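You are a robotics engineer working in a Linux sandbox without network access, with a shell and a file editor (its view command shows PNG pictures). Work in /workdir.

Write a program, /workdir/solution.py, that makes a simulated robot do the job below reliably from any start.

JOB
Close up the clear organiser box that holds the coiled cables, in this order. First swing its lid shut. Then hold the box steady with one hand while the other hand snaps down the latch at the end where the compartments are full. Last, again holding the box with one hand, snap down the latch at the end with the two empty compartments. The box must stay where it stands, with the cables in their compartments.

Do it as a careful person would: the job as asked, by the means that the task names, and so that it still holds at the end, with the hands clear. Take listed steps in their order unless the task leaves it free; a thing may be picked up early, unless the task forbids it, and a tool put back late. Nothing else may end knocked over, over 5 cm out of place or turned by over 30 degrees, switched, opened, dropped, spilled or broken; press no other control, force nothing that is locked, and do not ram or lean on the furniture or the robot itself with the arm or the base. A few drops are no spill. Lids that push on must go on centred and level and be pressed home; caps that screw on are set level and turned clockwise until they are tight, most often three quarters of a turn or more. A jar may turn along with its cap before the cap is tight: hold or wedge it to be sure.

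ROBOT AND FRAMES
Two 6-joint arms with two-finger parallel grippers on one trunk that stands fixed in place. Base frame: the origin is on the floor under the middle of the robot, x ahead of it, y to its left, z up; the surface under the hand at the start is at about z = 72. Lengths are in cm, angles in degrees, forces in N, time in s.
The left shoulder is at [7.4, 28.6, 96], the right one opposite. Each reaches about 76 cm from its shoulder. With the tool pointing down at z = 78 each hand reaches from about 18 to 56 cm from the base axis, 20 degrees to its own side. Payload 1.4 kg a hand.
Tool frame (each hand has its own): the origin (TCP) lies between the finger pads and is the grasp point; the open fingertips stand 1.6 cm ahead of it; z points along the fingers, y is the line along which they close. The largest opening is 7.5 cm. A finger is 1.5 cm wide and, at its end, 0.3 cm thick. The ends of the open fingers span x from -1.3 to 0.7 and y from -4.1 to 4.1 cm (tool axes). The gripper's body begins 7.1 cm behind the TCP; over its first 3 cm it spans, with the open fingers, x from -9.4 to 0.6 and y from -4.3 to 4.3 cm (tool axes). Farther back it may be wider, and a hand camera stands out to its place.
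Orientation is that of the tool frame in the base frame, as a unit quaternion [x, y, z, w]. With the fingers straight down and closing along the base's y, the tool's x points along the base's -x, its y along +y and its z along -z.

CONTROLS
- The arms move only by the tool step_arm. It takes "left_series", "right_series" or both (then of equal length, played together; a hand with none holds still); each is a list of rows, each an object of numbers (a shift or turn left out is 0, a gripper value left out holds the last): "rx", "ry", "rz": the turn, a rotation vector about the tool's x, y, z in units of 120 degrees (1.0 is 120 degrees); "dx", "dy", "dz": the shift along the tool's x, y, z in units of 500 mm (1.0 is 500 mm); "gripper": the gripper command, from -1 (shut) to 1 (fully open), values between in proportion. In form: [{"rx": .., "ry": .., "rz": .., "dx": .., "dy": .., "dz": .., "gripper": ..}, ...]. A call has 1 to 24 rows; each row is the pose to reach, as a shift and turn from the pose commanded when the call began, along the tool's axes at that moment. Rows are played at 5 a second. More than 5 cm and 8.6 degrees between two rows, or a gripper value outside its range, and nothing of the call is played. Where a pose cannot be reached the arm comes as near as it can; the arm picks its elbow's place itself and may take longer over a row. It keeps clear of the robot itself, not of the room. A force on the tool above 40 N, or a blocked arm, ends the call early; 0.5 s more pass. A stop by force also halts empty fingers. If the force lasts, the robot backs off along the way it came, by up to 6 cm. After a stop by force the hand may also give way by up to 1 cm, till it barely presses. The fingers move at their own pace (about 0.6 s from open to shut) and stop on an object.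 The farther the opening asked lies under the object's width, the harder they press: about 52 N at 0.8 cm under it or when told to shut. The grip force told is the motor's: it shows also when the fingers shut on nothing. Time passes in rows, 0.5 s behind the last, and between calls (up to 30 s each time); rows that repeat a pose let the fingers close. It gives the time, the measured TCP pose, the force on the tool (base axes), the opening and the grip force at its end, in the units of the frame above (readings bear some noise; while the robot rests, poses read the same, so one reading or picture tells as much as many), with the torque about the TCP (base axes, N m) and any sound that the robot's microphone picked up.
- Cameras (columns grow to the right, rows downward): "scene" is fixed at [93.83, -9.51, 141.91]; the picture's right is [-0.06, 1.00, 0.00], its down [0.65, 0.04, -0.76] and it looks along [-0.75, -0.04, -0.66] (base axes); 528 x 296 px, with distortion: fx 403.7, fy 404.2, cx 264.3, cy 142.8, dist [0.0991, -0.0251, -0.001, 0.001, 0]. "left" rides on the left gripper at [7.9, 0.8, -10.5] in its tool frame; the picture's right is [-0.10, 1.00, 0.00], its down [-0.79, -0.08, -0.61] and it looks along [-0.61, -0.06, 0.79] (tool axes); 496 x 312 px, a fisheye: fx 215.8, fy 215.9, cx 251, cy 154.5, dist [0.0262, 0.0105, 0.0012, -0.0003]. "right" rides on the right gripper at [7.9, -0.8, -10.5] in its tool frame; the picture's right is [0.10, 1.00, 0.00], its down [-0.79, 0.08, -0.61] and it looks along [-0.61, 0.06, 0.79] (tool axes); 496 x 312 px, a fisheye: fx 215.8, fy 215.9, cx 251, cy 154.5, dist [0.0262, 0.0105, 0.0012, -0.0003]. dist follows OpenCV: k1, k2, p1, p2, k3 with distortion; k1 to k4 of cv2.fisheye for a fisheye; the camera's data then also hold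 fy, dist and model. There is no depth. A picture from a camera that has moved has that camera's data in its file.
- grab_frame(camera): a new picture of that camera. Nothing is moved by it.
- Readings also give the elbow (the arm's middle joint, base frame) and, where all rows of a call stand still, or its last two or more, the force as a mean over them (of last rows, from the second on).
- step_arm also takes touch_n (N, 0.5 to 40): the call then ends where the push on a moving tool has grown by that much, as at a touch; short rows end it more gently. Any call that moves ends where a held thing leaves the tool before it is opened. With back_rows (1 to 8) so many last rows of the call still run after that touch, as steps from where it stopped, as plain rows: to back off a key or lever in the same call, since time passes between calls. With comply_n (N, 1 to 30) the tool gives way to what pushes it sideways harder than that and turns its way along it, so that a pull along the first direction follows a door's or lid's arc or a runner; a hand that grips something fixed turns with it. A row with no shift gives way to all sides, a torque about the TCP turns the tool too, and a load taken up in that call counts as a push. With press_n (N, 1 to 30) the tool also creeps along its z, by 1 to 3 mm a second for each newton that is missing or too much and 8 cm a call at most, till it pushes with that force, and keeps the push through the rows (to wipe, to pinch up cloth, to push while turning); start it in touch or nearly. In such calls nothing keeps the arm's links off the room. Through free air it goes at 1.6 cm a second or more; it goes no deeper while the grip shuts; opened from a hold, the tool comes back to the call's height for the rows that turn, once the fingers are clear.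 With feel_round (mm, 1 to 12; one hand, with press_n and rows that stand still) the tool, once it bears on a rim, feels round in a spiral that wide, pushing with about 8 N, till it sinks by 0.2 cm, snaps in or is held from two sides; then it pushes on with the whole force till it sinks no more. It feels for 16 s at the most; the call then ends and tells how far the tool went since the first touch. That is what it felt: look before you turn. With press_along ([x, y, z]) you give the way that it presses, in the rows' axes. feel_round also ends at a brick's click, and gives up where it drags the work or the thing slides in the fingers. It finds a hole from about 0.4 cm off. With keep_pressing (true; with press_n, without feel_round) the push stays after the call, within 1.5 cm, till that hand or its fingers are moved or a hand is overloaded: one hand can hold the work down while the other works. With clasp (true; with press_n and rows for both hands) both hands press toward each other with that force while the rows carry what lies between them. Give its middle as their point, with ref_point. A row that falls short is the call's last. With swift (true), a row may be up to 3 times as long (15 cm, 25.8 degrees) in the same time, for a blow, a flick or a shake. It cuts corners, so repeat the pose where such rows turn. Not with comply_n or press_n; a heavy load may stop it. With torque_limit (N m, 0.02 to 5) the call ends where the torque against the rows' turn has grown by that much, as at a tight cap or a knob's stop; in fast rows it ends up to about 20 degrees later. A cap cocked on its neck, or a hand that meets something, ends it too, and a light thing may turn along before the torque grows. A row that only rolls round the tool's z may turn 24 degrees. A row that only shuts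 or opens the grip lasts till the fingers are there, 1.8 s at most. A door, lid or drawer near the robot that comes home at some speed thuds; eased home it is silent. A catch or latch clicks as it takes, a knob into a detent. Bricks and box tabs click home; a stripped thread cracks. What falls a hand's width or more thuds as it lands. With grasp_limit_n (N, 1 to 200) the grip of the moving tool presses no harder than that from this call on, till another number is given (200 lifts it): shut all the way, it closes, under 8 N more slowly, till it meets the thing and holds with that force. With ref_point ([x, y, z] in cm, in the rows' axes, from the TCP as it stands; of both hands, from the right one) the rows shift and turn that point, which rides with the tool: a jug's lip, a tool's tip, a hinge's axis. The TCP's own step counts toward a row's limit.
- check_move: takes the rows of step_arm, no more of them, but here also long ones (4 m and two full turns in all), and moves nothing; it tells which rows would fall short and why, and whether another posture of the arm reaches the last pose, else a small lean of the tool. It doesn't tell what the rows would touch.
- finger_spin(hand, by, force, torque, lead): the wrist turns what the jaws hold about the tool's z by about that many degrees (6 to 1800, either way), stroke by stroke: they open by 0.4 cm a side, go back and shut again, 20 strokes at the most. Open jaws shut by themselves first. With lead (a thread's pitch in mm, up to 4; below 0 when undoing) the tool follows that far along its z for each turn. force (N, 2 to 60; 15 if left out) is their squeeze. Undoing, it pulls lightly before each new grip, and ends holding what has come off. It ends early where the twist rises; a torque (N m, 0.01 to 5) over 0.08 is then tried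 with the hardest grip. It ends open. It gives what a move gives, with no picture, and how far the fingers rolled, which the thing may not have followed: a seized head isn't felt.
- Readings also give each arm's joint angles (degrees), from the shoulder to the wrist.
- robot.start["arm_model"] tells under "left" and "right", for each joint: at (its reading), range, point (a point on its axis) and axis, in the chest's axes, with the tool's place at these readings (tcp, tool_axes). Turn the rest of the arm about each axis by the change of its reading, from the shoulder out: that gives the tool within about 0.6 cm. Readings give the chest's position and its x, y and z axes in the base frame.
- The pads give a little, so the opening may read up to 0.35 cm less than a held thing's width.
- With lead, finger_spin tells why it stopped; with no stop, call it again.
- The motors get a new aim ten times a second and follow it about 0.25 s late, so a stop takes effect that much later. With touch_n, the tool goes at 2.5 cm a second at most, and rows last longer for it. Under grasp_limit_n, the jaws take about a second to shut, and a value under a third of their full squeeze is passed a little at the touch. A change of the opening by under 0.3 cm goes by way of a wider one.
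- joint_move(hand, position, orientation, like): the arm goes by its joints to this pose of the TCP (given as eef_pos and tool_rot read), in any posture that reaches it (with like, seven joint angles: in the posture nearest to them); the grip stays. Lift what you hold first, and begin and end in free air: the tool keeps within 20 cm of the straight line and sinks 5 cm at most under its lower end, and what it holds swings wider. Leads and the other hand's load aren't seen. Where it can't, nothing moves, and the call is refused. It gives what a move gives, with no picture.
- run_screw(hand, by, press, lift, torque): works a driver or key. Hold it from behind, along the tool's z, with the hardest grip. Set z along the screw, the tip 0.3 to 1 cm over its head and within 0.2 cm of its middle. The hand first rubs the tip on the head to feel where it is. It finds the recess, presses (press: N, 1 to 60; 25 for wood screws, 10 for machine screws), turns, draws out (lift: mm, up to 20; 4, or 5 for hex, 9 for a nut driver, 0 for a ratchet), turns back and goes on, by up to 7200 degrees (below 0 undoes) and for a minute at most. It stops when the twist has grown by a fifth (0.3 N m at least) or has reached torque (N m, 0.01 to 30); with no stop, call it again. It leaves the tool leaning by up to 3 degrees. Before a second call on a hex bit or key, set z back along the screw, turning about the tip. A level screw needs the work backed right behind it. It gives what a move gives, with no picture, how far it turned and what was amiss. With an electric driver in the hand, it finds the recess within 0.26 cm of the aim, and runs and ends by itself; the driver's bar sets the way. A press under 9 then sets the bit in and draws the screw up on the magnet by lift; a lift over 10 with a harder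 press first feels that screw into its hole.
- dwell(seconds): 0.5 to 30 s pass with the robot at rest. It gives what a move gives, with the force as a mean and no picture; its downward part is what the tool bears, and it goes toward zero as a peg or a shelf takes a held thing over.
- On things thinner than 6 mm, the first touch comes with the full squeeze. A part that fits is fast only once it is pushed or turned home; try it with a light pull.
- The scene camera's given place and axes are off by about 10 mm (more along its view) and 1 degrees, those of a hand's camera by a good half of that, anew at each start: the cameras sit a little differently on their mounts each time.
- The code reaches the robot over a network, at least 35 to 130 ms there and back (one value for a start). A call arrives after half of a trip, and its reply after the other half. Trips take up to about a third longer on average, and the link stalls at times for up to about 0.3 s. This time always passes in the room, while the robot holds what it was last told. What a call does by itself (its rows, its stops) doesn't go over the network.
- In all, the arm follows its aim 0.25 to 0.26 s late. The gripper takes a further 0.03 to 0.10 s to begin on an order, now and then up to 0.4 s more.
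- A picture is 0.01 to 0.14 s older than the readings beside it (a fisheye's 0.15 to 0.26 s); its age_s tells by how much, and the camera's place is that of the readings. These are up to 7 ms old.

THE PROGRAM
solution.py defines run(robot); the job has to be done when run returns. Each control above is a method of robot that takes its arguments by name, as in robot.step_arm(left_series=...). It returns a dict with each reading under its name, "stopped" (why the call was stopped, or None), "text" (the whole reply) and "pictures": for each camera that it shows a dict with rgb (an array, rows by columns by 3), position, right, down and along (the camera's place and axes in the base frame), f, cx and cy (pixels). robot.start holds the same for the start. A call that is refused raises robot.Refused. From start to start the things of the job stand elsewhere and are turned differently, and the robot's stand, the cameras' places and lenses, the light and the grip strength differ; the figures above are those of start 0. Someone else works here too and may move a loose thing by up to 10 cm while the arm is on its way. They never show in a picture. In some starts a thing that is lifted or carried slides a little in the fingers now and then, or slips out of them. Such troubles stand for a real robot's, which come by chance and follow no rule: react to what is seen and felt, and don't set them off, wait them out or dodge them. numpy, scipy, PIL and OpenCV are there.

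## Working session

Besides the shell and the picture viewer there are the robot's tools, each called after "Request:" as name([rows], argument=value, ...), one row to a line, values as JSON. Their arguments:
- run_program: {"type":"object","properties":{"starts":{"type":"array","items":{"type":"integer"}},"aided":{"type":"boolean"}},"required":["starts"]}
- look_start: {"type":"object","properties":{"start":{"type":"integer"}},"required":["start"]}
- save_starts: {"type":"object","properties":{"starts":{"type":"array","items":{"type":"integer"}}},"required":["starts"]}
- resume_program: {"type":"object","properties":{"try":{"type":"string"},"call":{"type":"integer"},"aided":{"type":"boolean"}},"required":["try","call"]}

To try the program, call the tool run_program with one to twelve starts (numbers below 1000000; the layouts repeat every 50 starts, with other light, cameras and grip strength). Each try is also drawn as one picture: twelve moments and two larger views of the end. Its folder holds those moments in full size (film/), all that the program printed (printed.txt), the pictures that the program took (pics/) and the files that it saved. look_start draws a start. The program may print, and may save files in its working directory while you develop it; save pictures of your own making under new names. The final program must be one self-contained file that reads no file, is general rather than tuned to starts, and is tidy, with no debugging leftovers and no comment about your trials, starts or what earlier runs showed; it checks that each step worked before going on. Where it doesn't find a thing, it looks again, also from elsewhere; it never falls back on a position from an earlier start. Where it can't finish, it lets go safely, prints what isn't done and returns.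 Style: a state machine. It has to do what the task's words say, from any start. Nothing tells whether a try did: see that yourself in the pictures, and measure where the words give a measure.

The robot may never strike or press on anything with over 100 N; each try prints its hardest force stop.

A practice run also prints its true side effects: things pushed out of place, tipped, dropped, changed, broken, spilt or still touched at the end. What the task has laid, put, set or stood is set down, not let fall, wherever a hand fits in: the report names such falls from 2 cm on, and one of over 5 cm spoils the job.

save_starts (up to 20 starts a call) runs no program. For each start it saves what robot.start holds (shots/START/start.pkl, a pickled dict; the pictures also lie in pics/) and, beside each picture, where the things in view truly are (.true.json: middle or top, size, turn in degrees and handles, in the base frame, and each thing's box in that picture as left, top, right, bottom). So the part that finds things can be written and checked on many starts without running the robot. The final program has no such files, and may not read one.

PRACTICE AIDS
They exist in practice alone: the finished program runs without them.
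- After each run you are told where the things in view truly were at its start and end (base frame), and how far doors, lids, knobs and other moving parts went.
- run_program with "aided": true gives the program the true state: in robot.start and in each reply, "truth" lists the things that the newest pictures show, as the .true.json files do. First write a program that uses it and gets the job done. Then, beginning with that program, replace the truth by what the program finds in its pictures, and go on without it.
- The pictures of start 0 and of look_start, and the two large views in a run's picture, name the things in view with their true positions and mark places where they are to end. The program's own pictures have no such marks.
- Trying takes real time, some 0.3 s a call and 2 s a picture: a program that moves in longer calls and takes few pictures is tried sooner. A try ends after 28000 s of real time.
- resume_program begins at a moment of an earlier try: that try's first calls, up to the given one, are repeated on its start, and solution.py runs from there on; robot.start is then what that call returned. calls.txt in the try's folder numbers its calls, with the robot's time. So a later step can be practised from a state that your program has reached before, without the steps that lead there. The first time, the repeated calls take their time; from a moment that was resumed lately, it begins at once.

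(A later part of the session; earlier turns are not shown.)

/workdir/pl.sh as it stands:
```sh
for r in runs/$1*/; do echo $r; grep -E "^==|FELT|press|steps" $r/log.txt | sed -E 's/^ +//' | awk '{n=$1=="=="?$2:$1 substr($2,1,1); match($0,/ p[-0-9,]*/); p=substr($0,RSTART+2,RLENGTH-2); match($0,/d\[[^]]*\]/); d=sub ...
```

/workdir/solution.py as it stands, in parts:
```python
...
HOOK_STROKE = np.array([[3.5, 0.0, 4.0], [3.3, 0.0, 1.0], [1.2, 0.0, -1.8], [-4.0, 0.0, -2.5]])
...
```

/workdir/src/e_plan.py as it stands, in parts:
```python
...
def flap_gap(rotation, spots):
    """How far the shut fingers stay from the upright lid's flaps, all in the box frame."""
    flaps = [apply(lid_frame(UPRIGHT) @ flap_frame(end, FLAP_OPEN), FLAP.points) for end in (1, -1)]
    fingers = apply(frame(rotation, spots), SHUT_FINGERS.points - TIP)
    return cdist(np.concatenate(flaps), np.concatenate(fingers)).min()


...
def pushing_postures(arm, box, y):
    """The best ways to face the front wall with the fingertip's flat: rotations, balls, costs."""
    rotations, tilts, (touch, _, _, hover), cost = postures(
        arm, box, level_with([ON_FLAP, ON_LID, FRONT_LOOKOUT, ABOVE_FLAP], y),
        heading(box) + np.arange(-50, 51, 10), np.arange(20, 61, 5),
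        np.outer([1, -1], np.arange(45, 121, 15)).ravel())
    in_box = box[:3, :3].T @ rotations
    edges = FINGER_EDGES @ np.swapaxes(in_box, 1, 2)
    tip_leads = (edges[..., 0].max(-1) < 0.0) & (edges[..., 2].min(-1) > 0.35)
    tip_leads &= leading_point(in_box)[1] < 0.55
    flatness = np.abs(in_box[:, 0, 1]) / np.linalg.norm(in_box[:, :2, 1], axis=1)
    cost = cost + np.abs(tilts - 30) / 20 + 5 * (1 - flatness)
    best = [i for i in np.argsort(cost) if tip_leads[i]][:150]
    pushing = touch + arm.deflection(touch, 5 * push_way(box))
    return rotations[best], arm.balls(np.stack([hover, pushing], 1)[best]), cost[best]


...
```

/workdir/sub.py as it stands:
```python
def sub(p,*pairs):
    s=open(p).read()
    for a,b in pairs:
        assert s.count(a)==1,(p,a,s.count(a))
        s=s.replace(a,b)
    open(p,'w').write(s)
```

```bash
cd /workdir && python pt.py 043; sh pl.sh 043; grep -v "^   steps" runs/043_start369/log.txt | cut -c1-190 | sed -n 9,75p
```

```text
043/300 l t30 e106 fold 16.0 z1.63 | first z1.65 | last 14° u-7.24 dv+0.20 z1.43 F3.4,-1.2 | n 7 OK slide 0.1
043/300 l t35 e75 fold 15.3 z1.74 | first z1.95 | last 10° u-7.14 dv+0.15 z1.82 F4.8,-3.4 | n 6 OK slide 0.1
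043/301 r t50 e58 fold 16.0 z1.34 | first z1.53 | last 15° u-6.99 dv-0.29 z1.21 F2.2,-0.6 | n 6 OK slide 0.0
043/301 r t45 e92 fold 15.8 z1.74 | first z1.73 | last 15° u-7.31 dv-0.33 z1.30 F3.6,-1.8 | n 6 OK slide 0.0
043/309 l t35 e124 fold 0.0 z1.46 | first z1.31 | last -0° u-6.76 dv+0.44 z1.36 F5.7,-4.2 | n 8 OK slide 0.0
043/309 l t30 e103 fold 16.0 z1.42 | first z1.46 | last 14° u-7.33 dv+0.17 z1.44 F4.7,-3.2 | n 7 OK slide 0.1
043/319 l t50 e84 fold 0.0 z1.36 | first z1.74 | last -0° u-7.12 dv+0.35 z1.27 F5.3,-2.7 | n 8 OK slide 0.0
043/319 l t40 e73 fold 16.0 z1.50 | first z2.02 | last 15° u-6.96 dv+0.19 z1.86 F3.4,-2.2 | n 5 OK slide 0.0
043/330 l t30 e92 fold 0.0 z1.49 | first z1.71 | last -0° u-6.89 dv+0.28 z1.43 F6.0,-3.0 | n 8 OK slide 0.2
043/330 l t40 e113 fold 15.6 z1.55 | first z1.58 | last 15° u-7.58 dv+0.09 z1.56 F4.5,-2.8 | n 6 OK slide 0.0
043/338 l t35 e109 fold 88.0 z0.91 | first z1.17 | last 88° u-7.23 dv+0.29 z1.21 F3.7,-0.3 | n 8 FAIL slide 0.0
043/338 l t40 e114 fold 16.0 z1.52 | first z1.54 | last 16° u-6.99 dv+0.40 z1.42 F3.7,-0.3 | n 7 FAIL slide 0.0
043/338 l t35 e62 fold 15.7 z1.60 | first z1.79 | last 14° u-7.37 dv+0.01 z1.78 F3.5,-2.4 | n 5 OK slide 0.0
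043/353 l t30 e109 fold 16.0 z1.59 | first z1.62 | last 15° u-7.27 dv+0.01 z1.51 F3.7,-2.6 | n 6 OK slide 0.1
043/353 l t30 e111 fold 14.1 z1.95 | first z2.19 | last 15° u-7.27 dv+0.05 z2.05 F2.3,-2.6 | n 3 OK slide 0.1
043/357 l t30 e146 fold 0.0 z1.62 | first z1.62 | last -0° u-7.09 dv+0.27 z1.31 F5.5,-3.2 | n 8 OK slide 0.1
043/357 r t45 e126 fold 16.0 z1.43 | first z1.42 | last 12° u-7.28 dv-0.17 z1.40 F3.5,-0.1 | n 8 OK slide 0.1
043/364 r t30 e119 fold 16.0 z1.39 | first z1.42 | last 14° u-7.42 dv-0.06 z1.48 F5.6,-1.9 | n 9 OK slide 0.0
043/364 r t30 e91 fold 0.0 z1.60 | first z1.73 | last -0° u-6.52 dv-0.11 z1.39 F5.8,-3.6 | n 8 OK slide 0.0
043/366 l t45 e101 fold 16.0 z0.86 | first z1.36 | last 13° u-7.15 dv+0.26 z1.22 F3.0,-0.7 | n 8 OK slide 0.0
043/366 l t30 e90 fold 16.0 z1.60 | first z1.68 | last 15° u-7.32 dv+0.06 z1.68 F2.7,-1.7 | n 5 OK slide 0.1
043/369 l t45 e83 fold 13.1 z1.80 | first z1.96 | last 13° u-6.45 dv+0.14 z1.81 F9.7,-7.2 | n 8 FAIL slide 0.9
043/369 l t55 e79 fold 15.9 z2.04 | first z2.13 | last 16° u-6.42 dv+0.16 z2.05 F4.7,-3.6 | n 5 FAIL slide 0.7
043/369 l t55 e77 fold 16.0 z1.60 | first z2.10 | last 15° u-7.15 dv+0.07 z1.87 F3.6,-2.4 | n 4 OK slide 0.0
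043/369 l t40 e68 fold 26.7 z1.62 | first z1.98 | last 15° u-7.01 dv+0.22 z1.85 F3.9,-2.7 | n 5 OK slide 0.0
043/370 l t40 e92 fold 15.1 z1.96 | first z2.16 | last 15° u-7.21 dv-0.07 z2.12 F1.5,-1.2 | n 3 OK slide 0.0
043/370 l t30 e85 fold 16.0 z1.71 | first z1.85 | last 14° u-7.16 dv-0.01 z1.77 F3.6,-3.5 | n 5 OK slide 0.0
runs/043_start300/
prepare  d[0. 0.]; survey 0,0,0 ; shut_lid 1,0,0 ; FELT[ 0,-1,-1 d[ 0.12 -0.07]; pressl 0,-2,-1 ; pressl 0,-2,-2 ; pressl 0,-2,-2 d[ 0.15 -0.17]; pressr 0,-3,-2 ; FELT[ 0,-3,-4 d[ 0.24 -0.14]; fold_flap 1,-4,-9 ; pressl 1,-4,-10 ; pressl 1,-4,-10 d[ 0.27 -0.24]; pressl 0,-5,-11 ; 
runs/043_start301/
prepare  d[0. 0.]; survey 0,0,0 ; pressr -1,0,0 ; snap_flap 0,0,0 ; FELT[ 0,0,-1 ; pressl -1,0,-1 ; fold_flap -1,-1,-1 ; snap_flap -1,-1,-1 d[-0. 0.]; 
runs/043_start309/
prepare  d[ 0. -0.]; survey 0,0,0 ; shut_lid -1,0,0 ; FELT[ -1,-1,0 d[0.1 0.03]; pressr -1,-1,-1 ; fold_flap -1,-1,-3 ; pressl -1,-2,-3 ; pressl -1,-2,-4 ; pressl -1,-2,-4 d[ 0.12 -0.07]; pressl -1,-2,-4 d[0.1 0.03]; pressr -1,-2,-5 ; FELT[ -1,-4,-8 d[ 0.37 -0.21]; pressr -1,-4,-9 ; fold_flap 0,-4,-9 ; pressl 0,-4,-10 ; pressl -1,-4,-10 ; pressl -1,-4,-11 d[ 0.46 -0.18]; pressl -1,-5,-11 ; 
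runs/043_start319/
prepare  d[0. 0.]; shut_lid 0,0,0 ; shut_lid 0,-1,-1 ; FELT[ -1,-1,-1 ; fold_flap -1,-3,-2 ; pressl -1,-4,-2 ; FELT[ -1,-6,-3 d[ 0.12 -0.07]; pressr -1,-6,-3 d[0.19 0.05]; fold_flap -2,-6,-3 ; pressl -2,-7,-3 ; 
runs/043_start330/
prepare  d[0. 0.]; survey 0,0 ; shut_lid 0,0,0 ; FELT[ 0,-1,-1 d[ 0.03 -0.1 ]; pressr 0,-1,-2 ; fold_flap 0,-2,-5 d[ 0.12 -0.07]; pressl 0,-2,-6 ; pressl -1,-2,-6 ; pressl -1,-2,-8 ; pressl -1,-4,-10 d[ 0.15 -0.17]; pressl -2,-5,-14 d[ 0.27 -0.24]; pressl -2,-6,-14 ; pressl -2,-6,-15 ; pressr -2,-6,-16 d[ 0.34 -0.12]; fold_flap -2,-8,-16 ; pressl -3,-8,-16 ; pressl -3,-8,-18 ; pressl -3,-9,-18 ; pressl -3,-9,-18 d[ 0.37 -0.22]; snap_flap -3,-9,-18 d[ 0.34 -0.12]; 
runs/043_start338/
prepare  d[ 0. -0.]; survey 0,0 ; shut_lid 0,0,0 ; FELT[ 0,0,-1 ; fold_flap -1,-1,-1 ; pressl -1,-2,-1 ; pressl -1,-2,-2 ; prepare  ; survey -1,-2,-2 ; fold_flap -1,-3,-2 ; pressl -1,-3,-3 ; pressl 0,-3,-3 ; pressl 0,-3,-3 d[ 0.03 -0.1 ]; FELT[ 0,-3,-3 d[ 0. -0.]; fold_flap 0,-4,-4 d[ 0.03 -0.1 ]; pressl -1,-4,-4 ; pressl -1,-5,-5 ; pressr 0,-5,-6 ; 
runs/043_start353/
prepare  d[0. 0.]; survey 0,0,0 ; FELT[ 0,-2,-1 d[ 0.03 -0.1 ]; pressr 0,-3,-1 ; fold_flap 0,-4,-1 ; pressl 0,-5,-2 ; pressl -1,-6,-2 d[0. 0.]; pressr -1,-7,-2 d[0.1 0.03]; FELT[ -1,-8,-3 d[ 0.24 -0.14]; fold_flap -1,-9,-4 ; pressl -1,-10,-4 ; pressl -1,-10,-4 d[ 0.34 -0.12]; pressl -1,-11,-4 ; pressr -1,-11,-7 ; snap_flap -1,-13,-7 ; 
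runs/043_start357/
prepare  d[ 0. -0.]; survey 0,0,0 ; FELT[ 0,0,-1 d[-0.03 0.1 ]; fold_flap 0,0,-1 d[ 0. -0.]; pressl -1,0,-1 ; pressl -1,-1,-1 d[-0.03 0.1 ]; pressl -1,-1,-2 ; pressl -1,-1,-2 d[ 0. -0.]; snap_flap -1,-1,-3 ; fold_flap -1,-1,-4 ; pressr -2,-1,-4 ; pressr -2,-1,-4 d[0.1 0.03]; pressr -1,-1,-5 ; pressr -1,-2,-5 ; pressr -1,-2,-6 ; pressr -1,-2,-7 d[ 0.12 -0.07]; pressr -1,-2,-8 ; snap_flap -1,-2,-9 ; 
runs/043_start364/
prepare  d[0. 0.]; survey 0,0,0 ; FELT[ -1,-3,-1 d[0.14 0.04]; pressl -1,-3,-2 ; pressr -2,-4,-3 ; FELT[ -2,-4,-3 d[0.19 0.12]; fold_flap -3,-5,-4 ; pressl -3,-5,-4 d[0.27 0.07]; snap_flap -4,-5,-4 ; 
runs/043_start366/
prepare  d[0. 0.]; survey 0 ; shut_lid 0,0,0 ; pressl 0,0,-6 ; FELT[ 0,0,-7 ; pressr 0,-1,-10 d[0.1 0.03]; fold_flap -1,-1,-12 ; pressl -1,-1,-13 ; pressl -1,-2,-13 ; FELT[ -2,-4,-15 d[ 0.22 -0.04]; pressr -2,-5,-15 d[0.19 0.05]; fold_flap -2,-5,-15 d[0.29 0.08]; pressl -2,-5,-17 ; pressl -2,-5,-17 d[ 0.32 -0.02]; pressl -2,-5,-18 ; pressr -2,-5,-18 d[0.29 0.08]; 
runs/043_start369/
prepare  d[0. 0.]; shut_lid 0,0,0 ; shut_lid -1,-1,-1 ; FELT[ -1,-3,-2 d[ 0.22 -0.04]; fold_flap -1,-5,-4 d[ 0.37 -0.21]; pressl -1,-6,-4 ; pressl -1,-8,-6 d[ 0.61 -0.36]; pressl -2,-9,-7 d[ 0.64 -0.45]; pressl -2,-10,-8 d[ 0.76 -0.53]; pressl -3,-12,-12 d[ 0.91 -0.7 ]; pressl -3,-13,-13 d[ 1.03 -0.77]; pressl -3,-14,-14 ; pressr -3,-15,-15 ; snap_flap -3,-16,-18 d[ 1.15 -0.84]; prepare  ; survey -3,-16,-18 ; pressr -3,-16,-19 d[ 1.22 -0.72]; fold_flap -4,-19,-21 d[ 1.35 -0.79]; pressl -4,-19,-22 ; pressl -4,-19,-23 d[ 1.37 -0.89]; pressl -5,-21,-25 d[ 1.49 -0.97]; pressl -6,-24,-26 d[ 1.64 -1.14]; pressl -8,-27,-28 d[ 1.79 -1.31]; pressl -7,-27,-29 ; pressl -7,-27,-28 ; pressr -8,-28,-29 d[ 1.89 -1.29]; snap_flap -8,-29,-30 d[ 1.91 -1.38]; prepare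  ; survey -8,-29,-30 ; pressr -8,-35,-30 d[ 2.18 -1.21]; fold_flap -8,-36,-30 d[ 2.2 -1.31]; pressl -8,-36,-31 ; pressr -9,-36,-31 ; snap_flap -9,-37,-31 ; FELT[ -9,-37,-31 d[ 2.32 -1.38]; pressr -9,-37,-31 d[ 2.49 -1.23]; pressl -9,-37,-31 d[ 2.4 -1.25]; pressl -10,-36,-31 d[ 2.49 -1.23]; 
runs/043_start370/
prepare  d[-0. -0.]; survey 0 ; shut_lid 0,0,0 ; FELT[ -1,-1,0 ; fold_flap -1,-5,-1 d[ 0.12 -0.07]; pressl -1,-6,-1 ; pressl -1,-7,-2 ; pressl -1,-8,-2 ; pressr -2,-8,-2 ; FELT[ -1,-9,-3 d[ 0.24 -0.14]; pressr -1,-9,-3 d[ 0.22 -0.04]; pressl -1,-9,-3 d[ 0.24 -0.14]; pressl -1,-9,-4 ; pressl -1,-10,-4 ; 
== shut_lid 60.1 [-0.0, None, 88.0] d[0. 0.] 0 p-1,-1,-1
     press right [-0.0, None, 88.0] d[0. 0.] 0 p-1,-1,-1 [ 2.6  -9.13 12.71] [-0.95 -0.54  0.58]
   survey [70.3 -8.3] -22 q0.38 u0.01 fl0.16 f0.13 | [74.3 -3.1] -22 q0.30 u-0.08 fl0.05 f0.09 | [68.6 -4.8] -15 q0.41 u0.04 fl0.02 f0.22 |
== survey 68.5 [-0.0, None, 88.0] d[0. 0.] 0 p-1,-1,-1 [69.13 -5.18] -16.6 true [67.53 -3.86] -15.0 lid 0.0 full 1.00
   see 12 left q 0.42 lid -0 u0.05 chg [-1.37  0.3   1.48] vs true [ 0.53 -0.53  1.48] skew [-0.4 -2.5 -1. ] tilt 45 e62
   FELT [ 0.    0.   -0.11] at [-5.04  5.52  3.64] [ 0.33  0.02 -0.54] e69 [-0.0, 88.0, 88.0] d[ 0.22 -0.04] 0 p-1,-3,-2
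   see 13 left q 0.38 lid -0 u0.02 chg [ 0.   -0.54 -0.08] vs true [ 0.29 -1.02  1.3 ] skew [-1.3 -4.4 -1.3] tilt 45 e83
== aim_at_flap 111.1 [-0.0, 88.0, 88.0] d[ 0.22 -0.04] 0 p-1,-3,-2
   see 14 right q 0.39 lid -0 u0.02 chg [-1.02  0.52  1.24] vs true [-0.7   0.06  1.24] skew [ 5.6 -3.9 -2.5] tilt 40 e58
     press right [-0.0, 88.0, 88.0] d[ 0.22 -0.04] 0 p-1,-3,-2 [-3.43 -0.75  3.82] [-0.47 -0.29 -2.05]
     press right [-0.0, 88.0, 88.0] d[ 0.22 -0.04] 0 p-1,-3,-2 [-3.44 -0.85  3.62] [ 0.04  0.23 -5.18]
== hold_box 122.9 [-0.0, 88.0, 88.0] d[ 0.22 -0.04] 0 p-1,-3,-2 [-3.43 -0.75  3.82] [-3.44 -0.85  3.62] [ 0.04  0.23 -5.18]
      step_arm 125.2 None ['heard: click']
== fold_flap 129.0 [-0.0, 13.1, 88.0] d[ 0.37 -0.21] 0 p-1,-5,-4 [-7.41  5.47  1.8 ]
     press left [-0.0, 16.0, 88.0] d[ 0.37 -0.21] 0 p-1,-5,-4 [-7.43  5.36  1.96] [ 3.11 -0.47 -2.53] hold [-3.41 -0.93  3.6 ] [-0.32  0.26 -5.29]
     press left [-0.0, 15.9, 88.0] d[ 0.37 -0.21] 0 p-1,-6,-4 [-7.41  5.51  1.89] [ 3.73 -0.74 -3.08] hold [-3.41 -0.93  3.6 ] [-0.32  0.25 -5.29]
     press left [-0.0, 15.7, 88.0] d[ 0.37 -0.21] 0 p-1,-6,-4 [-7.38  5.56  1.85] [ 4.83 -0.98 -3.87] hold [-3.42 -0.86  3.62] [-1.17 -0.19 -4.79]
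     press left [-0.0, 15.4, 88.0] d[ 0.61 -0.36] -1 p-1,-8,-6 [-7.1   5.55  1.85] [ 5.61 -0.89 -4.45] hold [-3.36 -0.91  3.61] [-2.   -0.18 -4.72]
     press left [-0.0, 15.3, 88.0] d[ 0.64 -0.45] -1 p-2,-9,-7 [-6.96  5.6   1.85] [ 7.17 -1.08 -5.52] hold [-3.37 -0.95  3.56] [-2.75 -0.17 -4.64]
     press left [-0.0, 15.1, 88.0] d[ 0.76 -0.53] -2 p-2,-10,-8 [-6.9   5.59  1.83] [ 8.35 -1.22 -6.22] hold [-3.35 -0.93  3.54] [-3.82 -0.47 -4.26]
     press left [-0.0, 13.1, 88.0] d[ 0.91 -0.7 ] -3 p-3,-12,-12 [-6.52  5.6   1.84] [ 8.06 -0.92 -6.14] hold [-3.27 -1.1   3.53] [-3.91 -0.14 -4.51]
     press left [-0.0, 12.6, 88.0] d[ 1.03 -0.77] -3 p-3,-13,-13 [-6.45  5.61  1.81] [ 9.65 -1.1  -7.19] hold [-3.24 -1.14  3.53] [-4.07 -0.16 -4.41]
     press left [-0.0, 12.4, 88.0] d[ 1.03 -0.77] -3 p-3,-14,-14 [-6.44  5.41  1.95] [ 0.84  0.06 -0.63] hold [-3.07 -1.24  3.63] [-0.63  0.44 -5.02]
     press left [-0.0, 12.6, 87.9] d[ 1.03 -0.77] -3 p-3,-14,-14 [-6.45  5.33  1.97] [-0.2   0.1   0.18]
     press right [-0.0, 15.6, 87.9] d[ 1.03 -0.77] -3 p-3,-15,-15 [-2.79 -1.26  3.96] [-0.17  0.16 -0.4 ]
== snap_flap 148.2 [-0.0, 16.0, 87.9] d[ 1.15 -0.84] -3 p-3,-16,-18
   see 15 left q 0.44 lid -0 u0.11 chg [ 0.64 -0.66  1.54] vs true [ 0.02 -0.36  1.54] skew [ 0.8 -3.9 -3.3] tilt 60 e64
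   BULGE 0.75 cam [-8.56  8.55 17.61] [-0.0, 16.0, 87.9] d[ 1.15 -0.84] -3 p-3,-16,-18
!! the latch has not snapped
== check_latch 159.6 [-0.0, 16.0, 87.9] d[ 1.15 -0.84] -3 p-3,-16,-18 {-1: 88.0} 1
== prepare 159.6 [-0.0, 16.0, 87.9] d[ 1.15 -0.84] -3 p-3,-16,-18
   survey [73.7 -8.7] -8 q0.27 u0.01 fl0.06 f-0.00 | [73.  -6.2] -21 q0.36 u-0.02 fl0.20 f0.18 | [69.2 -6.1] -18 q0.41 u0.05 fl0.01 f0.24 |
== survey 164.0 [-0.0, 16.0, 87.9] d[ 1.15 -0.84] -3 p-3,-16,-18 [69.86 -6.25] -17.7 true [68.43 -4.97] -18.0 lid 0.0 full 1.42
   see 19 left q 0.34 lid -0 u0.01 chg [-0.82  0.9   2.36] vs true [0.93 0.13 2.36] skew [ 1.2 -0.5 -3. ] tilt 55 e62
   FELT [ 0.    0.   -0.85] at [-5.34  5.56  2.9 ] [-1.46  0.64 -0.53] e66 [-0.0, 16.0, 87.9] d[ 1.15 -0.84] -3 p-3,-16,-18
   see 20 left q 0.38 lid -0 u0.04 chg [-0.53 -0.42  0.04] vs true [ 0.4  -0.29  1.55] skew [-1.  -4.9 -2.7] tilt 55 e79
== aim_at_flap 207.4 [-0.0, 16.0, 87.9] d[ 1.15 -0.84] -3 p-3,-16,-18
   see 21 right q 0.43 lid -0 u0.03 chg [-1.8   0.48  1.46] vs true [-0.88  0.6   1.46] skew [ 2.9 -3.9 -3.5] tilt 45 e54
     press right [-0.0, 16.0, 87.9] d[ 1.15 -0.84] -3 p-3,-16,-18 [-3.73 -0.64  3.71] [ 0.46  0.53 -2.42]
     press right [-0.0, 16.0, 87.9] d[ 1.22 -0.72] -3 p-3,-16,-19 [-3.72 -0.65  3.53] [ 0.42  0.57 -5.28]
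== hold_box 219.3 [-0.0, 16.0, 87.9] d[ 1.22 -0.72] -3 p-3,-16,-19 [-3.73 -0.64  3.71] [-3.72 -0.65  3.53] [ 0.42  0.57 -5.28]
== fold_flap 225.3 [-0.0, 15.9, 87.9] d[ 1.35 -0.79] -4 p-4,-19,-21 [-7.35  5.56  2.04]
     press left [-0.0, 16.0, 87.9] d[ 1.35 -0.79] -4 p-4,-19,-22 [-7.29  5.57  2.13] [ 1.41 -0.46 -1.49] hold [-3.76 -0.59  3.56] [-0.71 -0.29 -4.63]
     press left [-0.0, 15.9, 87.9] d[ 1.37 -0.89] -4 p-4,-19,-23 [-7.19  5.61  2.11] [ 2.47 -0.88 -1.99] hold [-3.71 -0.61  3.57] [-0.82 -0.27 -4.55]
     press left [-0.0, 15.9, 87.9] d[ 1.49 -0.97] -5 p-5,-21,-25 [-7.05  5.52  2.07] [ 3.37 -0.97 -2.39] hold [-3.65 -0.64  3.55] [-1.5  -0.5  -4.26]
     press left [-0.0, 15.9, 87.9] d[ 1.64 -1.14] -6 p-6,-24,-26 [-6.74  5.56  2.06] [ 3.87 -0.87 -2.67] hold [-3.69 -0.71  3.53] [-1.98 -0.29 -4.52]
     press left [-0.0, 15.9, 87.9] d[ 1.79 -1.31] -8 p-8,-27,-28 [-6.42  5.72  2.05] [ 4.65 -1.03 -3.57] hold [-3.8  -0.75  3.51] [-2.26  0.17 -4.78]
     press left [-0.0, 15.9, 87.9] d[ 1.79 -1.31] -8 p-7,-27,-29 [-6.39  5.67  2.18] [ 0.3  -0.05 -0.34] hold [-3.64 -0.87  3.54] [-0.14  0.32 -5.09]
     press left [-0.0, 16.0, 87.9] d[ 1.79 -1.31] -8 p-7,-27,-28 [-6.39  5.64  2.19] [ 0.02  0.03 -0.03]
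     press right [-0.0, 15.9, 87.9] d[ 1.89 -1.29] -8 p-8,-28,-29 [-3.45 -0.79  3.92] [-0.5  -0.25 -0.1 ]
== snap_flap 240.8 [-0.0, 16.0, 87.9] d[ 1.91 -1.38] -8 p-8,-29,-30
   see 22 left q 0.37 lid -0 u0.01 chg [ 0.7  -0.73  1.52] vs true [ 0.85 -0.02  1.52] skew [ 0.5 -3.9 -6.7] tilt 60 e60
   BULGE 0.50 cam [-10.19  15.5   13.03] [-0.0, 16.0, 87.9] d[ 1.91 -1.38] -8 p-8,-29,-30
== check_latch 251.6 [-0.0, 16.0, 87.9] d[ 1.91 -1.38] -8 p-8,-29,-30 {-1: 88.0} 1
   see 23 left q 0.44 lid -0 u0.02 chg [-0.36  0.    1.52] vs true [ 0.49 -0.05  1.52] skew [ 1.  -4.  -6.8] tilt 40 e59
   BULGE 0.60 cam [-9.64 10.1  18.56] [-0.0, 16.0, 87.9] d[ 1.91 -1.38] -8 p-8,-29,-30
!! the latch has not snapped
== check_latch 262.4 [-0.0, 16.0, 87.9] d[ 1.91 -1.38] -8 p-8,-29,-30 {-1: 88.0} 1
== prepare 262.4 [-0.0, 16.0, 87.9] d[ 1.91 -1.38] -8 p-8,-29,-30
   survey [70.  -8.9] -28 q0.37 u0.09 fl0.10 f0.13 | [74.4 -3.8] -28 q0.38 u0.00 fl0.02 f0.07 | [70.  -6.5] -23 q0.39 u0.02 fl0.02 f0.20 |
== survey 267.2 [-0.0, 16.0, 87.9] d[ 1.91 -1.38] -8 p-8,-29,-30 [70.66 -6.44] -24.5 true [69.02 -5.69] -23.0 lid 0.0 full 1.82
   see 27 left q 0.37 lid -0 u0.04 chg [-1.67 -0.36  1.46] vs true [ 0.12 -0.37  1.46] skew [-0.6 -5.3 -0.1] tilt 55 e70
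   FELT [ 0.   -0.    0.17] at [-4.93  5.57  3.92] [-0.32  0.03 -1.04] e59 [-0.0, 16.0, 87.9] d[ 1.91 -1.38] -8 p-8,-29,-30
   see 28 left q 0.39 lid -0 u0.03 chg [ 0.05 -0.27 -0.19] vs true [ 0.16 -0.63  1.43] skew [-1.1 -5.7 -0.3] tilt 55 e77
== aim_at_flap 304.0 [-0.0, 16.0, 87.9] d[ 1.91 -1.38] -8 p-8,-29,-30
   see 29 right q 0.44 lid -0 u0.04 chg [-0.77  0.87  1.57] vs true [-0.63  0.52  1.57] skew [ 4.  -2.8 -0.6] tilt 45 e61
     press right [-0.0, 16.0, 87.9] d[ 1.91 -1.38] -8 p-8,-29,-30 [-3.48 -0.62  3.66] [ 0.17  0.29 -2.21]
```

```bash
cd /workdir && grep -v "^   survey" runs/043_start338/log.txt | cut -c1-170 | sed -n 9,66p
```

```text
   see 11 left q 0.46 lid -0 u0.06 chg [-1.11 -2.71  0.31] vs true [ 0.01 -0.11  0.31] skew [-2.   0.8 -3.2] tilt 35 e105
== aim_at_flap 80.3 [-0.0, 88.0, 88.0] d[ 0. -0.] 0 p0,0,0
   see 12 left q 0.47 lid -0 u0.04 chg [ 0.07 -0.04  0.34] vs true [ 0.07 -0.14  0.34] skew [-1.5  0.5 -2.9] tilt 35 e105
   steps 2.2/0.07 1.8/0.18 1.4/-0.19 1.0/0.06 0.6/-0.00 0.2/0.05 -0.2/0.22 -0.6/0.59 -1.0/0.98 1.0/-0.50 [-0.0, 88.0, 88.0] d[ 0. -0.] 0 p0,0,0
   FELT [-0.   -0.   -0.02] at [-5.13  5.54  3.73] [ 1.05 -0.7  -2.28] e100 [-0.0, 88.0, 88.0] d[ 0. -0.] 0 p0,0,-1
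   see 13 left q 0.43 lid -0 u0.07 chg [-0.01 -0.05 -0.03] vs true [ 0.06 -0.19  0.29] skew [-1.7 -0.2 -2.9] tilt 35 e109
== aim_at_flap 117.0 [-0.0, 88.0, 88.0] d[ 0. -0.] 0 p0,0,-1
   see 14 right q 0.49 lid -0 u0.03 chg [ 0.18  0.87 -0.14] vs true [ 0.25  0.72 -0.14] skew [ 1.  -1.   0.2] tilt 5 e62
     press right [-0.0, 88.0, 88.0] d[ 0. -0.] 0 p0,0,-1 [-3.45 -0.32  3.68] [-0.18 -0.2  -3.56]
     press right [-0.0, 88.0, 88.0] d[ 0. -0.] 0 p0,0,-1 [-3.38 -0.42  3.52] [ -0.01   0.12 -11.81]
== hold_box 128.8 [-0.0, 88.0, 88.0] d[ 0. -0.] 0 p0,0,-1 [-3.45 -0.32  3.68] [-3.38 -0.42  3.52] [ -0.01   0.12 -11.81]
      step_arm 131.0 None ['heard: click']
      step_arm 134.7 None ['heard: click']
== fold_flap 134.7 [-0.0, 88.0, 88.0] d[ 0. -0.] 0 p-1,-1,-1 [-7.78  5.56  0.91]
     press left [-0.0, 88.0, 88.0] d[ 0. -0.] 0 p-1,-1,-1 [-7.52  5.52  1.17] [ 0.58  0.25 -0.23] hold [-3.49 -0.35  3.51] [ -0.35   0.06 -11.56]
     press left [-0.0, 88.0, 88.0] d[ 0. -0.] 0 p-1,-1,-1 [-7.51  5.56  1.18] [0.21 0.58 0.13] hold [-3.49 -0.35  3.51] [ -0.35   0.06 -11.57]
     press left [-0.0, 88.0, 88.0] d[ 0. -0.] 0 p-1,-1,-1 [-7.48  5.62  1.22] [0.48 0.7  0.38] hold [-3.49 -0.37  3.51] [ -0.72   0.03 -11.51]
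     press left [-0.0, 88.0, 88.0] d[ 0. -0.] 0 p-1,-2,-1 [-7.41  5.68  1.2 ] [0.65 1.19 0.71] hold [-3.58 -0.32  3.48] [ -1.34  -0.07 -11.38]
     press left [-0.0, 88.0, 88.0] d[ 0. -0.] 0 p-1,-2,-1 [-7.39  5.78  1.23] [1.64 0.9  0.1 ] hold [-3.62 -0.28  3.49] [ -2.01  -0.11 -11.35]
     press left [-0.0, 88.0, 88.0] d[ 0. -0.] 0 p-1,-2,-1 [-7.34  5.81  1.2 ] [1.81 1.31 0.86] hold [-3.72 -0.3   3.51] [ -2.6   -0.14 -11.49]
     press left [-0.0, 88.0, 88.0] d[ 0. -0.] 0 p-1,-2,-2 [-7.3   5.84  1.22] [ 3.41  0.59 -0.41] hold [-3.77 -0.3   3.51] [ -3.24  -0.13 -11.54]
     press left [-0.0, 88.0, 88.0] d[ 0. -0.] 0 p-1,-2,-2 [-7.23  5.85  1.21] [ 3.73  0.84 -0.26] hold [-3.81 -0.31  3.49] [ -3.89  -0.17 -11.52]
     press left [-0.0, 88.0, 88.0] d[ 0. -0.] 0 p-1,-2,-2 [-7.48  5.73  1.08] [0.32 0.18 0.12] hold [-3.47 -0.4   3.51] [ -0.03   0.04 -11.55]
     press left [-0.0, 88.0, 88.0] d[ 0. -0.] 0 p-1,-2,-2 [-7.57  5.76  1.03] [ 0.25 -0.18 -0.27]
     press right [-0.0, 88.0, 88.0] d[ 0. -0.] 0 p-1,-2,-2 [-3.46 -0.4   3.76] [ 0.12  0.16 -1.04]
== snap_flap 153.9 [-0.0, 88.0, 88.0] d[ 0. -0.] 0 p-1,-2,-2
   see 15 right q 0.50 lid -0 u0.02 chg [0.12 0.55 0.15] vs true [0.19 0.41 0.15] skew [ 2.  -1.   0.1] tilt 10 e67
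   BULGE 0.75 cam [-8.6  10.13 21.4 ] [-0.0, 16.0, 88.0] d[ 0. -0.] 0 p-1,-2,-2
== check_latch 164.7 [-0.0, 16.0, 88.0] d[ 0. -0.] 0 p-1,-2,-2 {-1: 88.0} 2
   see 16 right q 0.52 lid 0 u0.12 chg [-0.63  0.05  0.72] vs true [-0.44  0.46  0.72] skew [-0.2 -4.5  0.9] tilt 40 e107
   BULGE 0.75 cam [-6.5   7.68 20.28] [-0.0, 16.0, 88.0] d[ 0. -0.] 0 p-1,-2,-2
!! the latch has not snapped
== check_latch 176.1 [-0.0, 16.0, 88.0] d[ 0. -0.] 0 p-1,-2,-2 {-1: 88.0} 2
== prepare 176.1 [-0.0, 16.0, 88.0] d[ 0. -0.] 0 p-1,-2,-2
== survey 180.7 [-0.0, 16.0, 88.0] d[ 0. -0.] 0 p-1,-2,-2 [ 51.97 -10.35] -14.5 true [ 49.93 -12.46] -15.0 lid 0.0 full 1.64
   see 20 left q 0.48 lid -0 u0.06 chg [-1.49 -2.87  0.42] vs true [-0.04 -0.31  0.42] skew [-1.2 -0.1 -3.3] tilt 40 e112
== aim_at_flap 206.6 [-0.0, 16.0, 88.0] d[ 0. -0.] 0 p-1,-2,-2
   see 21 left q 0.44 lid -0 u0.08 chg [0.12 0.05 0.26] vs true [ 0.08 -0.26  0.26] skew [-1.2  0.1 -3.4] tilt 40 e113
   steps 2.2/0.15 1.8/0.14 1.4/0.07 1.0/0.17 0.6/0.04 0.2/-0.02 -0.2/0.36 -0.6/0.74 1.1/-0.55 [-0.0, 16.0, 88.0] d[ 0. -0.] 0 p-1,-2,-2
   FELT [ 0.   -0.    0.14] at [-5.1   5.47  3.89] [ 0.17  0.2  -1.08] e105 [-0.0, 16.0, 87.9] d[ 0. -0.] 0 p-1,-2,-2
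   see 22 left q 0.43 lid -0 u0.04 chg [ 0.03 -0.1   0.01] vs true [ 0.11 -0.36  0.41] skew [-0.4 -0.4 -2.8] tilt 40 e114
== aim_at_flap 241.4 [-0.0, 16.0, 87.9] d[ 0. -0.] 0 p-1,-2,-2
   see 23 right q 0.49 lid -0 u0.04 chg [ 0.26  0.85 -0.14] vs true [ 0.33  0.59 -0.14] skew [ 1.9 -1.  -0.4] tilt 5 e62
     press right [-0.0, 16.0, 87.9] d[ 0. -0.] 0 p-1,-2,-2 [-3.56 -0.38  3.69] [-0.12 -0.28 -3.14]
     press right [-0.0, 16.0, 87.9] d[ 0. -0.] 0 p-1,-2,-2 [-3.57 -0.43  3.51] [  0.05   0.11 -11.77]
== hold_box 252.6 [-0.0, 16.0, 87.9] d[ 0. -0.] 0 p-1,-2,-2 [-3.56 -0.38  3.69] [-3.57 -0.43  3.51] [  0.05   0.11 -11.77]
== fold_flap 254.8 [-0.0, 16.0, 87.9] d[ 0. -0.] 0 p-1,-3,-2 [-7.65  5.48  1.52]
     press left [-0.0, 16.0, 87.9] d[ 0. -0.] 0 p-1,-3,-3 [-7.62  5.5   1.54] [0.56 0.18 0.02] hold [-3.62 -0.41  3.52] [ -0.44  -0.1  -11.23]
     press left [-0.0, 16.0, 87.9] d[ 0. -0.] 0 p-1,-3,-3 [-7.61  5.5   1.51] [0.41 0.37 0.25] hold [-3.59 -0.45  3.51] [ -0.47  -0.06 -11.24]
     press left [-0.0, 16.0, 87.9] d[ 0. -0.] 0 p-1,-3,-3 [-7.56  5.55  1.52] [0.55 0.59 0.45] hold [-3.6  -0.45  3.51] [ -0.82  -0.08 -11.22]
     press left [-0.0, 16.0, 87.9] d[ 0. -0.] 0 p0,-3,-3 [-7.53  5.58  1.46] [1.29 0.76 0.43] hold [-3.72 -0.32  3.51] [ -1.37  -0.13 -11.25]
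     press left [-0.0, 16.0, 87.9] d[ 0. -0.] 0 p0,-3,-3 [-7.48  5.62  1.45] [ 2.42  0.54 -0.27] hold [-3.78 -0.33  3.53] [ -1.94  -0.12 -11.51]
     press left [-0.0, 16.0, 87.9] d[ 0. -0.] 0 p0,-3,-3 [-7.44  5.66  1.45] [ 3.76  0.1  -1.1 ] hold [-3.82 -0.35  3.52] [ -2.67  -0.22 -11.28]
      step_arm 261.9 None ['heard: click']
     press left [-0.0, 16.0, 87.9] d[ 0. -0.] 0 p0,-3,-3 [-6.99  5.88  1.42] [ 3.66  0.29 -0.33] hold [-3.91 -0.35  3.51] [ -3.32  -0.31 -11.16]
     press left [-0.0, 16.0, 87.9] d[ 0. -0.] 0 p0,-3,-3 [-7.15  5.8   1.39] [ 0.23  0.06 -0.24] hold [-3.56 -0.5   3.52] [ -0.14  -0.05 -11.29]
     press left [-0.0, 16.0, 87.9] d[ 0.03 -0.1 ] 0 p0,-3,-3 [-7.17  5.75  1.4 ] [-0.12  0.2   0.22]
     press right [-0.0, 16.0, 87.9] d[ 0.03 -0.1 ] 0 p0,-3,-3 [-3.51 -0.47  3.78] [ 0.15  0.17 -1.18]
```

```bash
cd /workdir && sh build.sh && python lint.py; awk 'length>100{print FILENAME": "FNR": "length}' solution.py; wc -l solution.py; cat src/c_cam.py; grep -n "open(\|truth\|pickle" solution.py
```

```text
unused name WIDE 345
unused name FINE 346
unused name JOINTS 450
long 782 101 gap = np.array([flap_gap(one, spot + HOOK_STROKE[1:3]) for one in box[:3, :3].T @ rotations])
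1136 lines
solution.py: 782: 101
1135 solution.py

# ---------------------------------------------------------------------------- pictures

def camera_pose(picture):
    axes = np.transpose([picture["right"], picture["down"], picture["along"]])
    return frame(Rotation.from_matrix(axes).as_matrix(), picture["position"])


def series(coefficients, value):
    """1 + c0 v + c1 v^2 + ..."""
    total = 0.0
    for coefficient in coefficients[::-1]:
        total = (total + float(coefficient)) * value
    return 1.0 + total


def project(picture, points):
    """Pixels of points given in the camera's axes."""
    x, y, z = np.moveaxis(points, -1, 0)
    k = picture["dist"]
    if picture["model"] == "fisheye":
        radius = np.hypot(x, y) + 1e-9
        angle = np.arctan2(radius, z)
        scale = angle * series(k, angle * angle) / radius
    else:
        z = np.maximum(z, 1.0)
        scale = series(k[:2], np.minimum((x * x + y * y) / (z * z), 1.0)) / z
    fx, fy, cx, cy = (float(picture[name]) for name in ("f", "fy", "cx", "cy"))
    return np.stack([fx * x * scale + cx, fy * y * scale + cy], -1)
```

```bash
cd /workdir && python - <<'E'
from sub import sub
sub('src/e_plan.py',
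('''        gap = np.array([flap_gap(one, spot + HOOK_STROKE[1:3]) for one in box[:3, :3].T @ rotations])
''','''        in_box = box[:3, :3].T @ rotations
        gap = np.array([flap_gap(rotation, spot + HOOK_STROKE[1:3]) for rotation in in_box])
'''))
E
sh build.sh && python lint.py && md5sum solution.py && cp -r src src_c10 && grep -n "DRY\|Dev" solution.py
```

```text
unused name WIDE 345
unused name FINE 346
unused name JOINTS 450
1137 lines
a9dd6e5f19ec223c47114cdde0c829fe  solution.py
```

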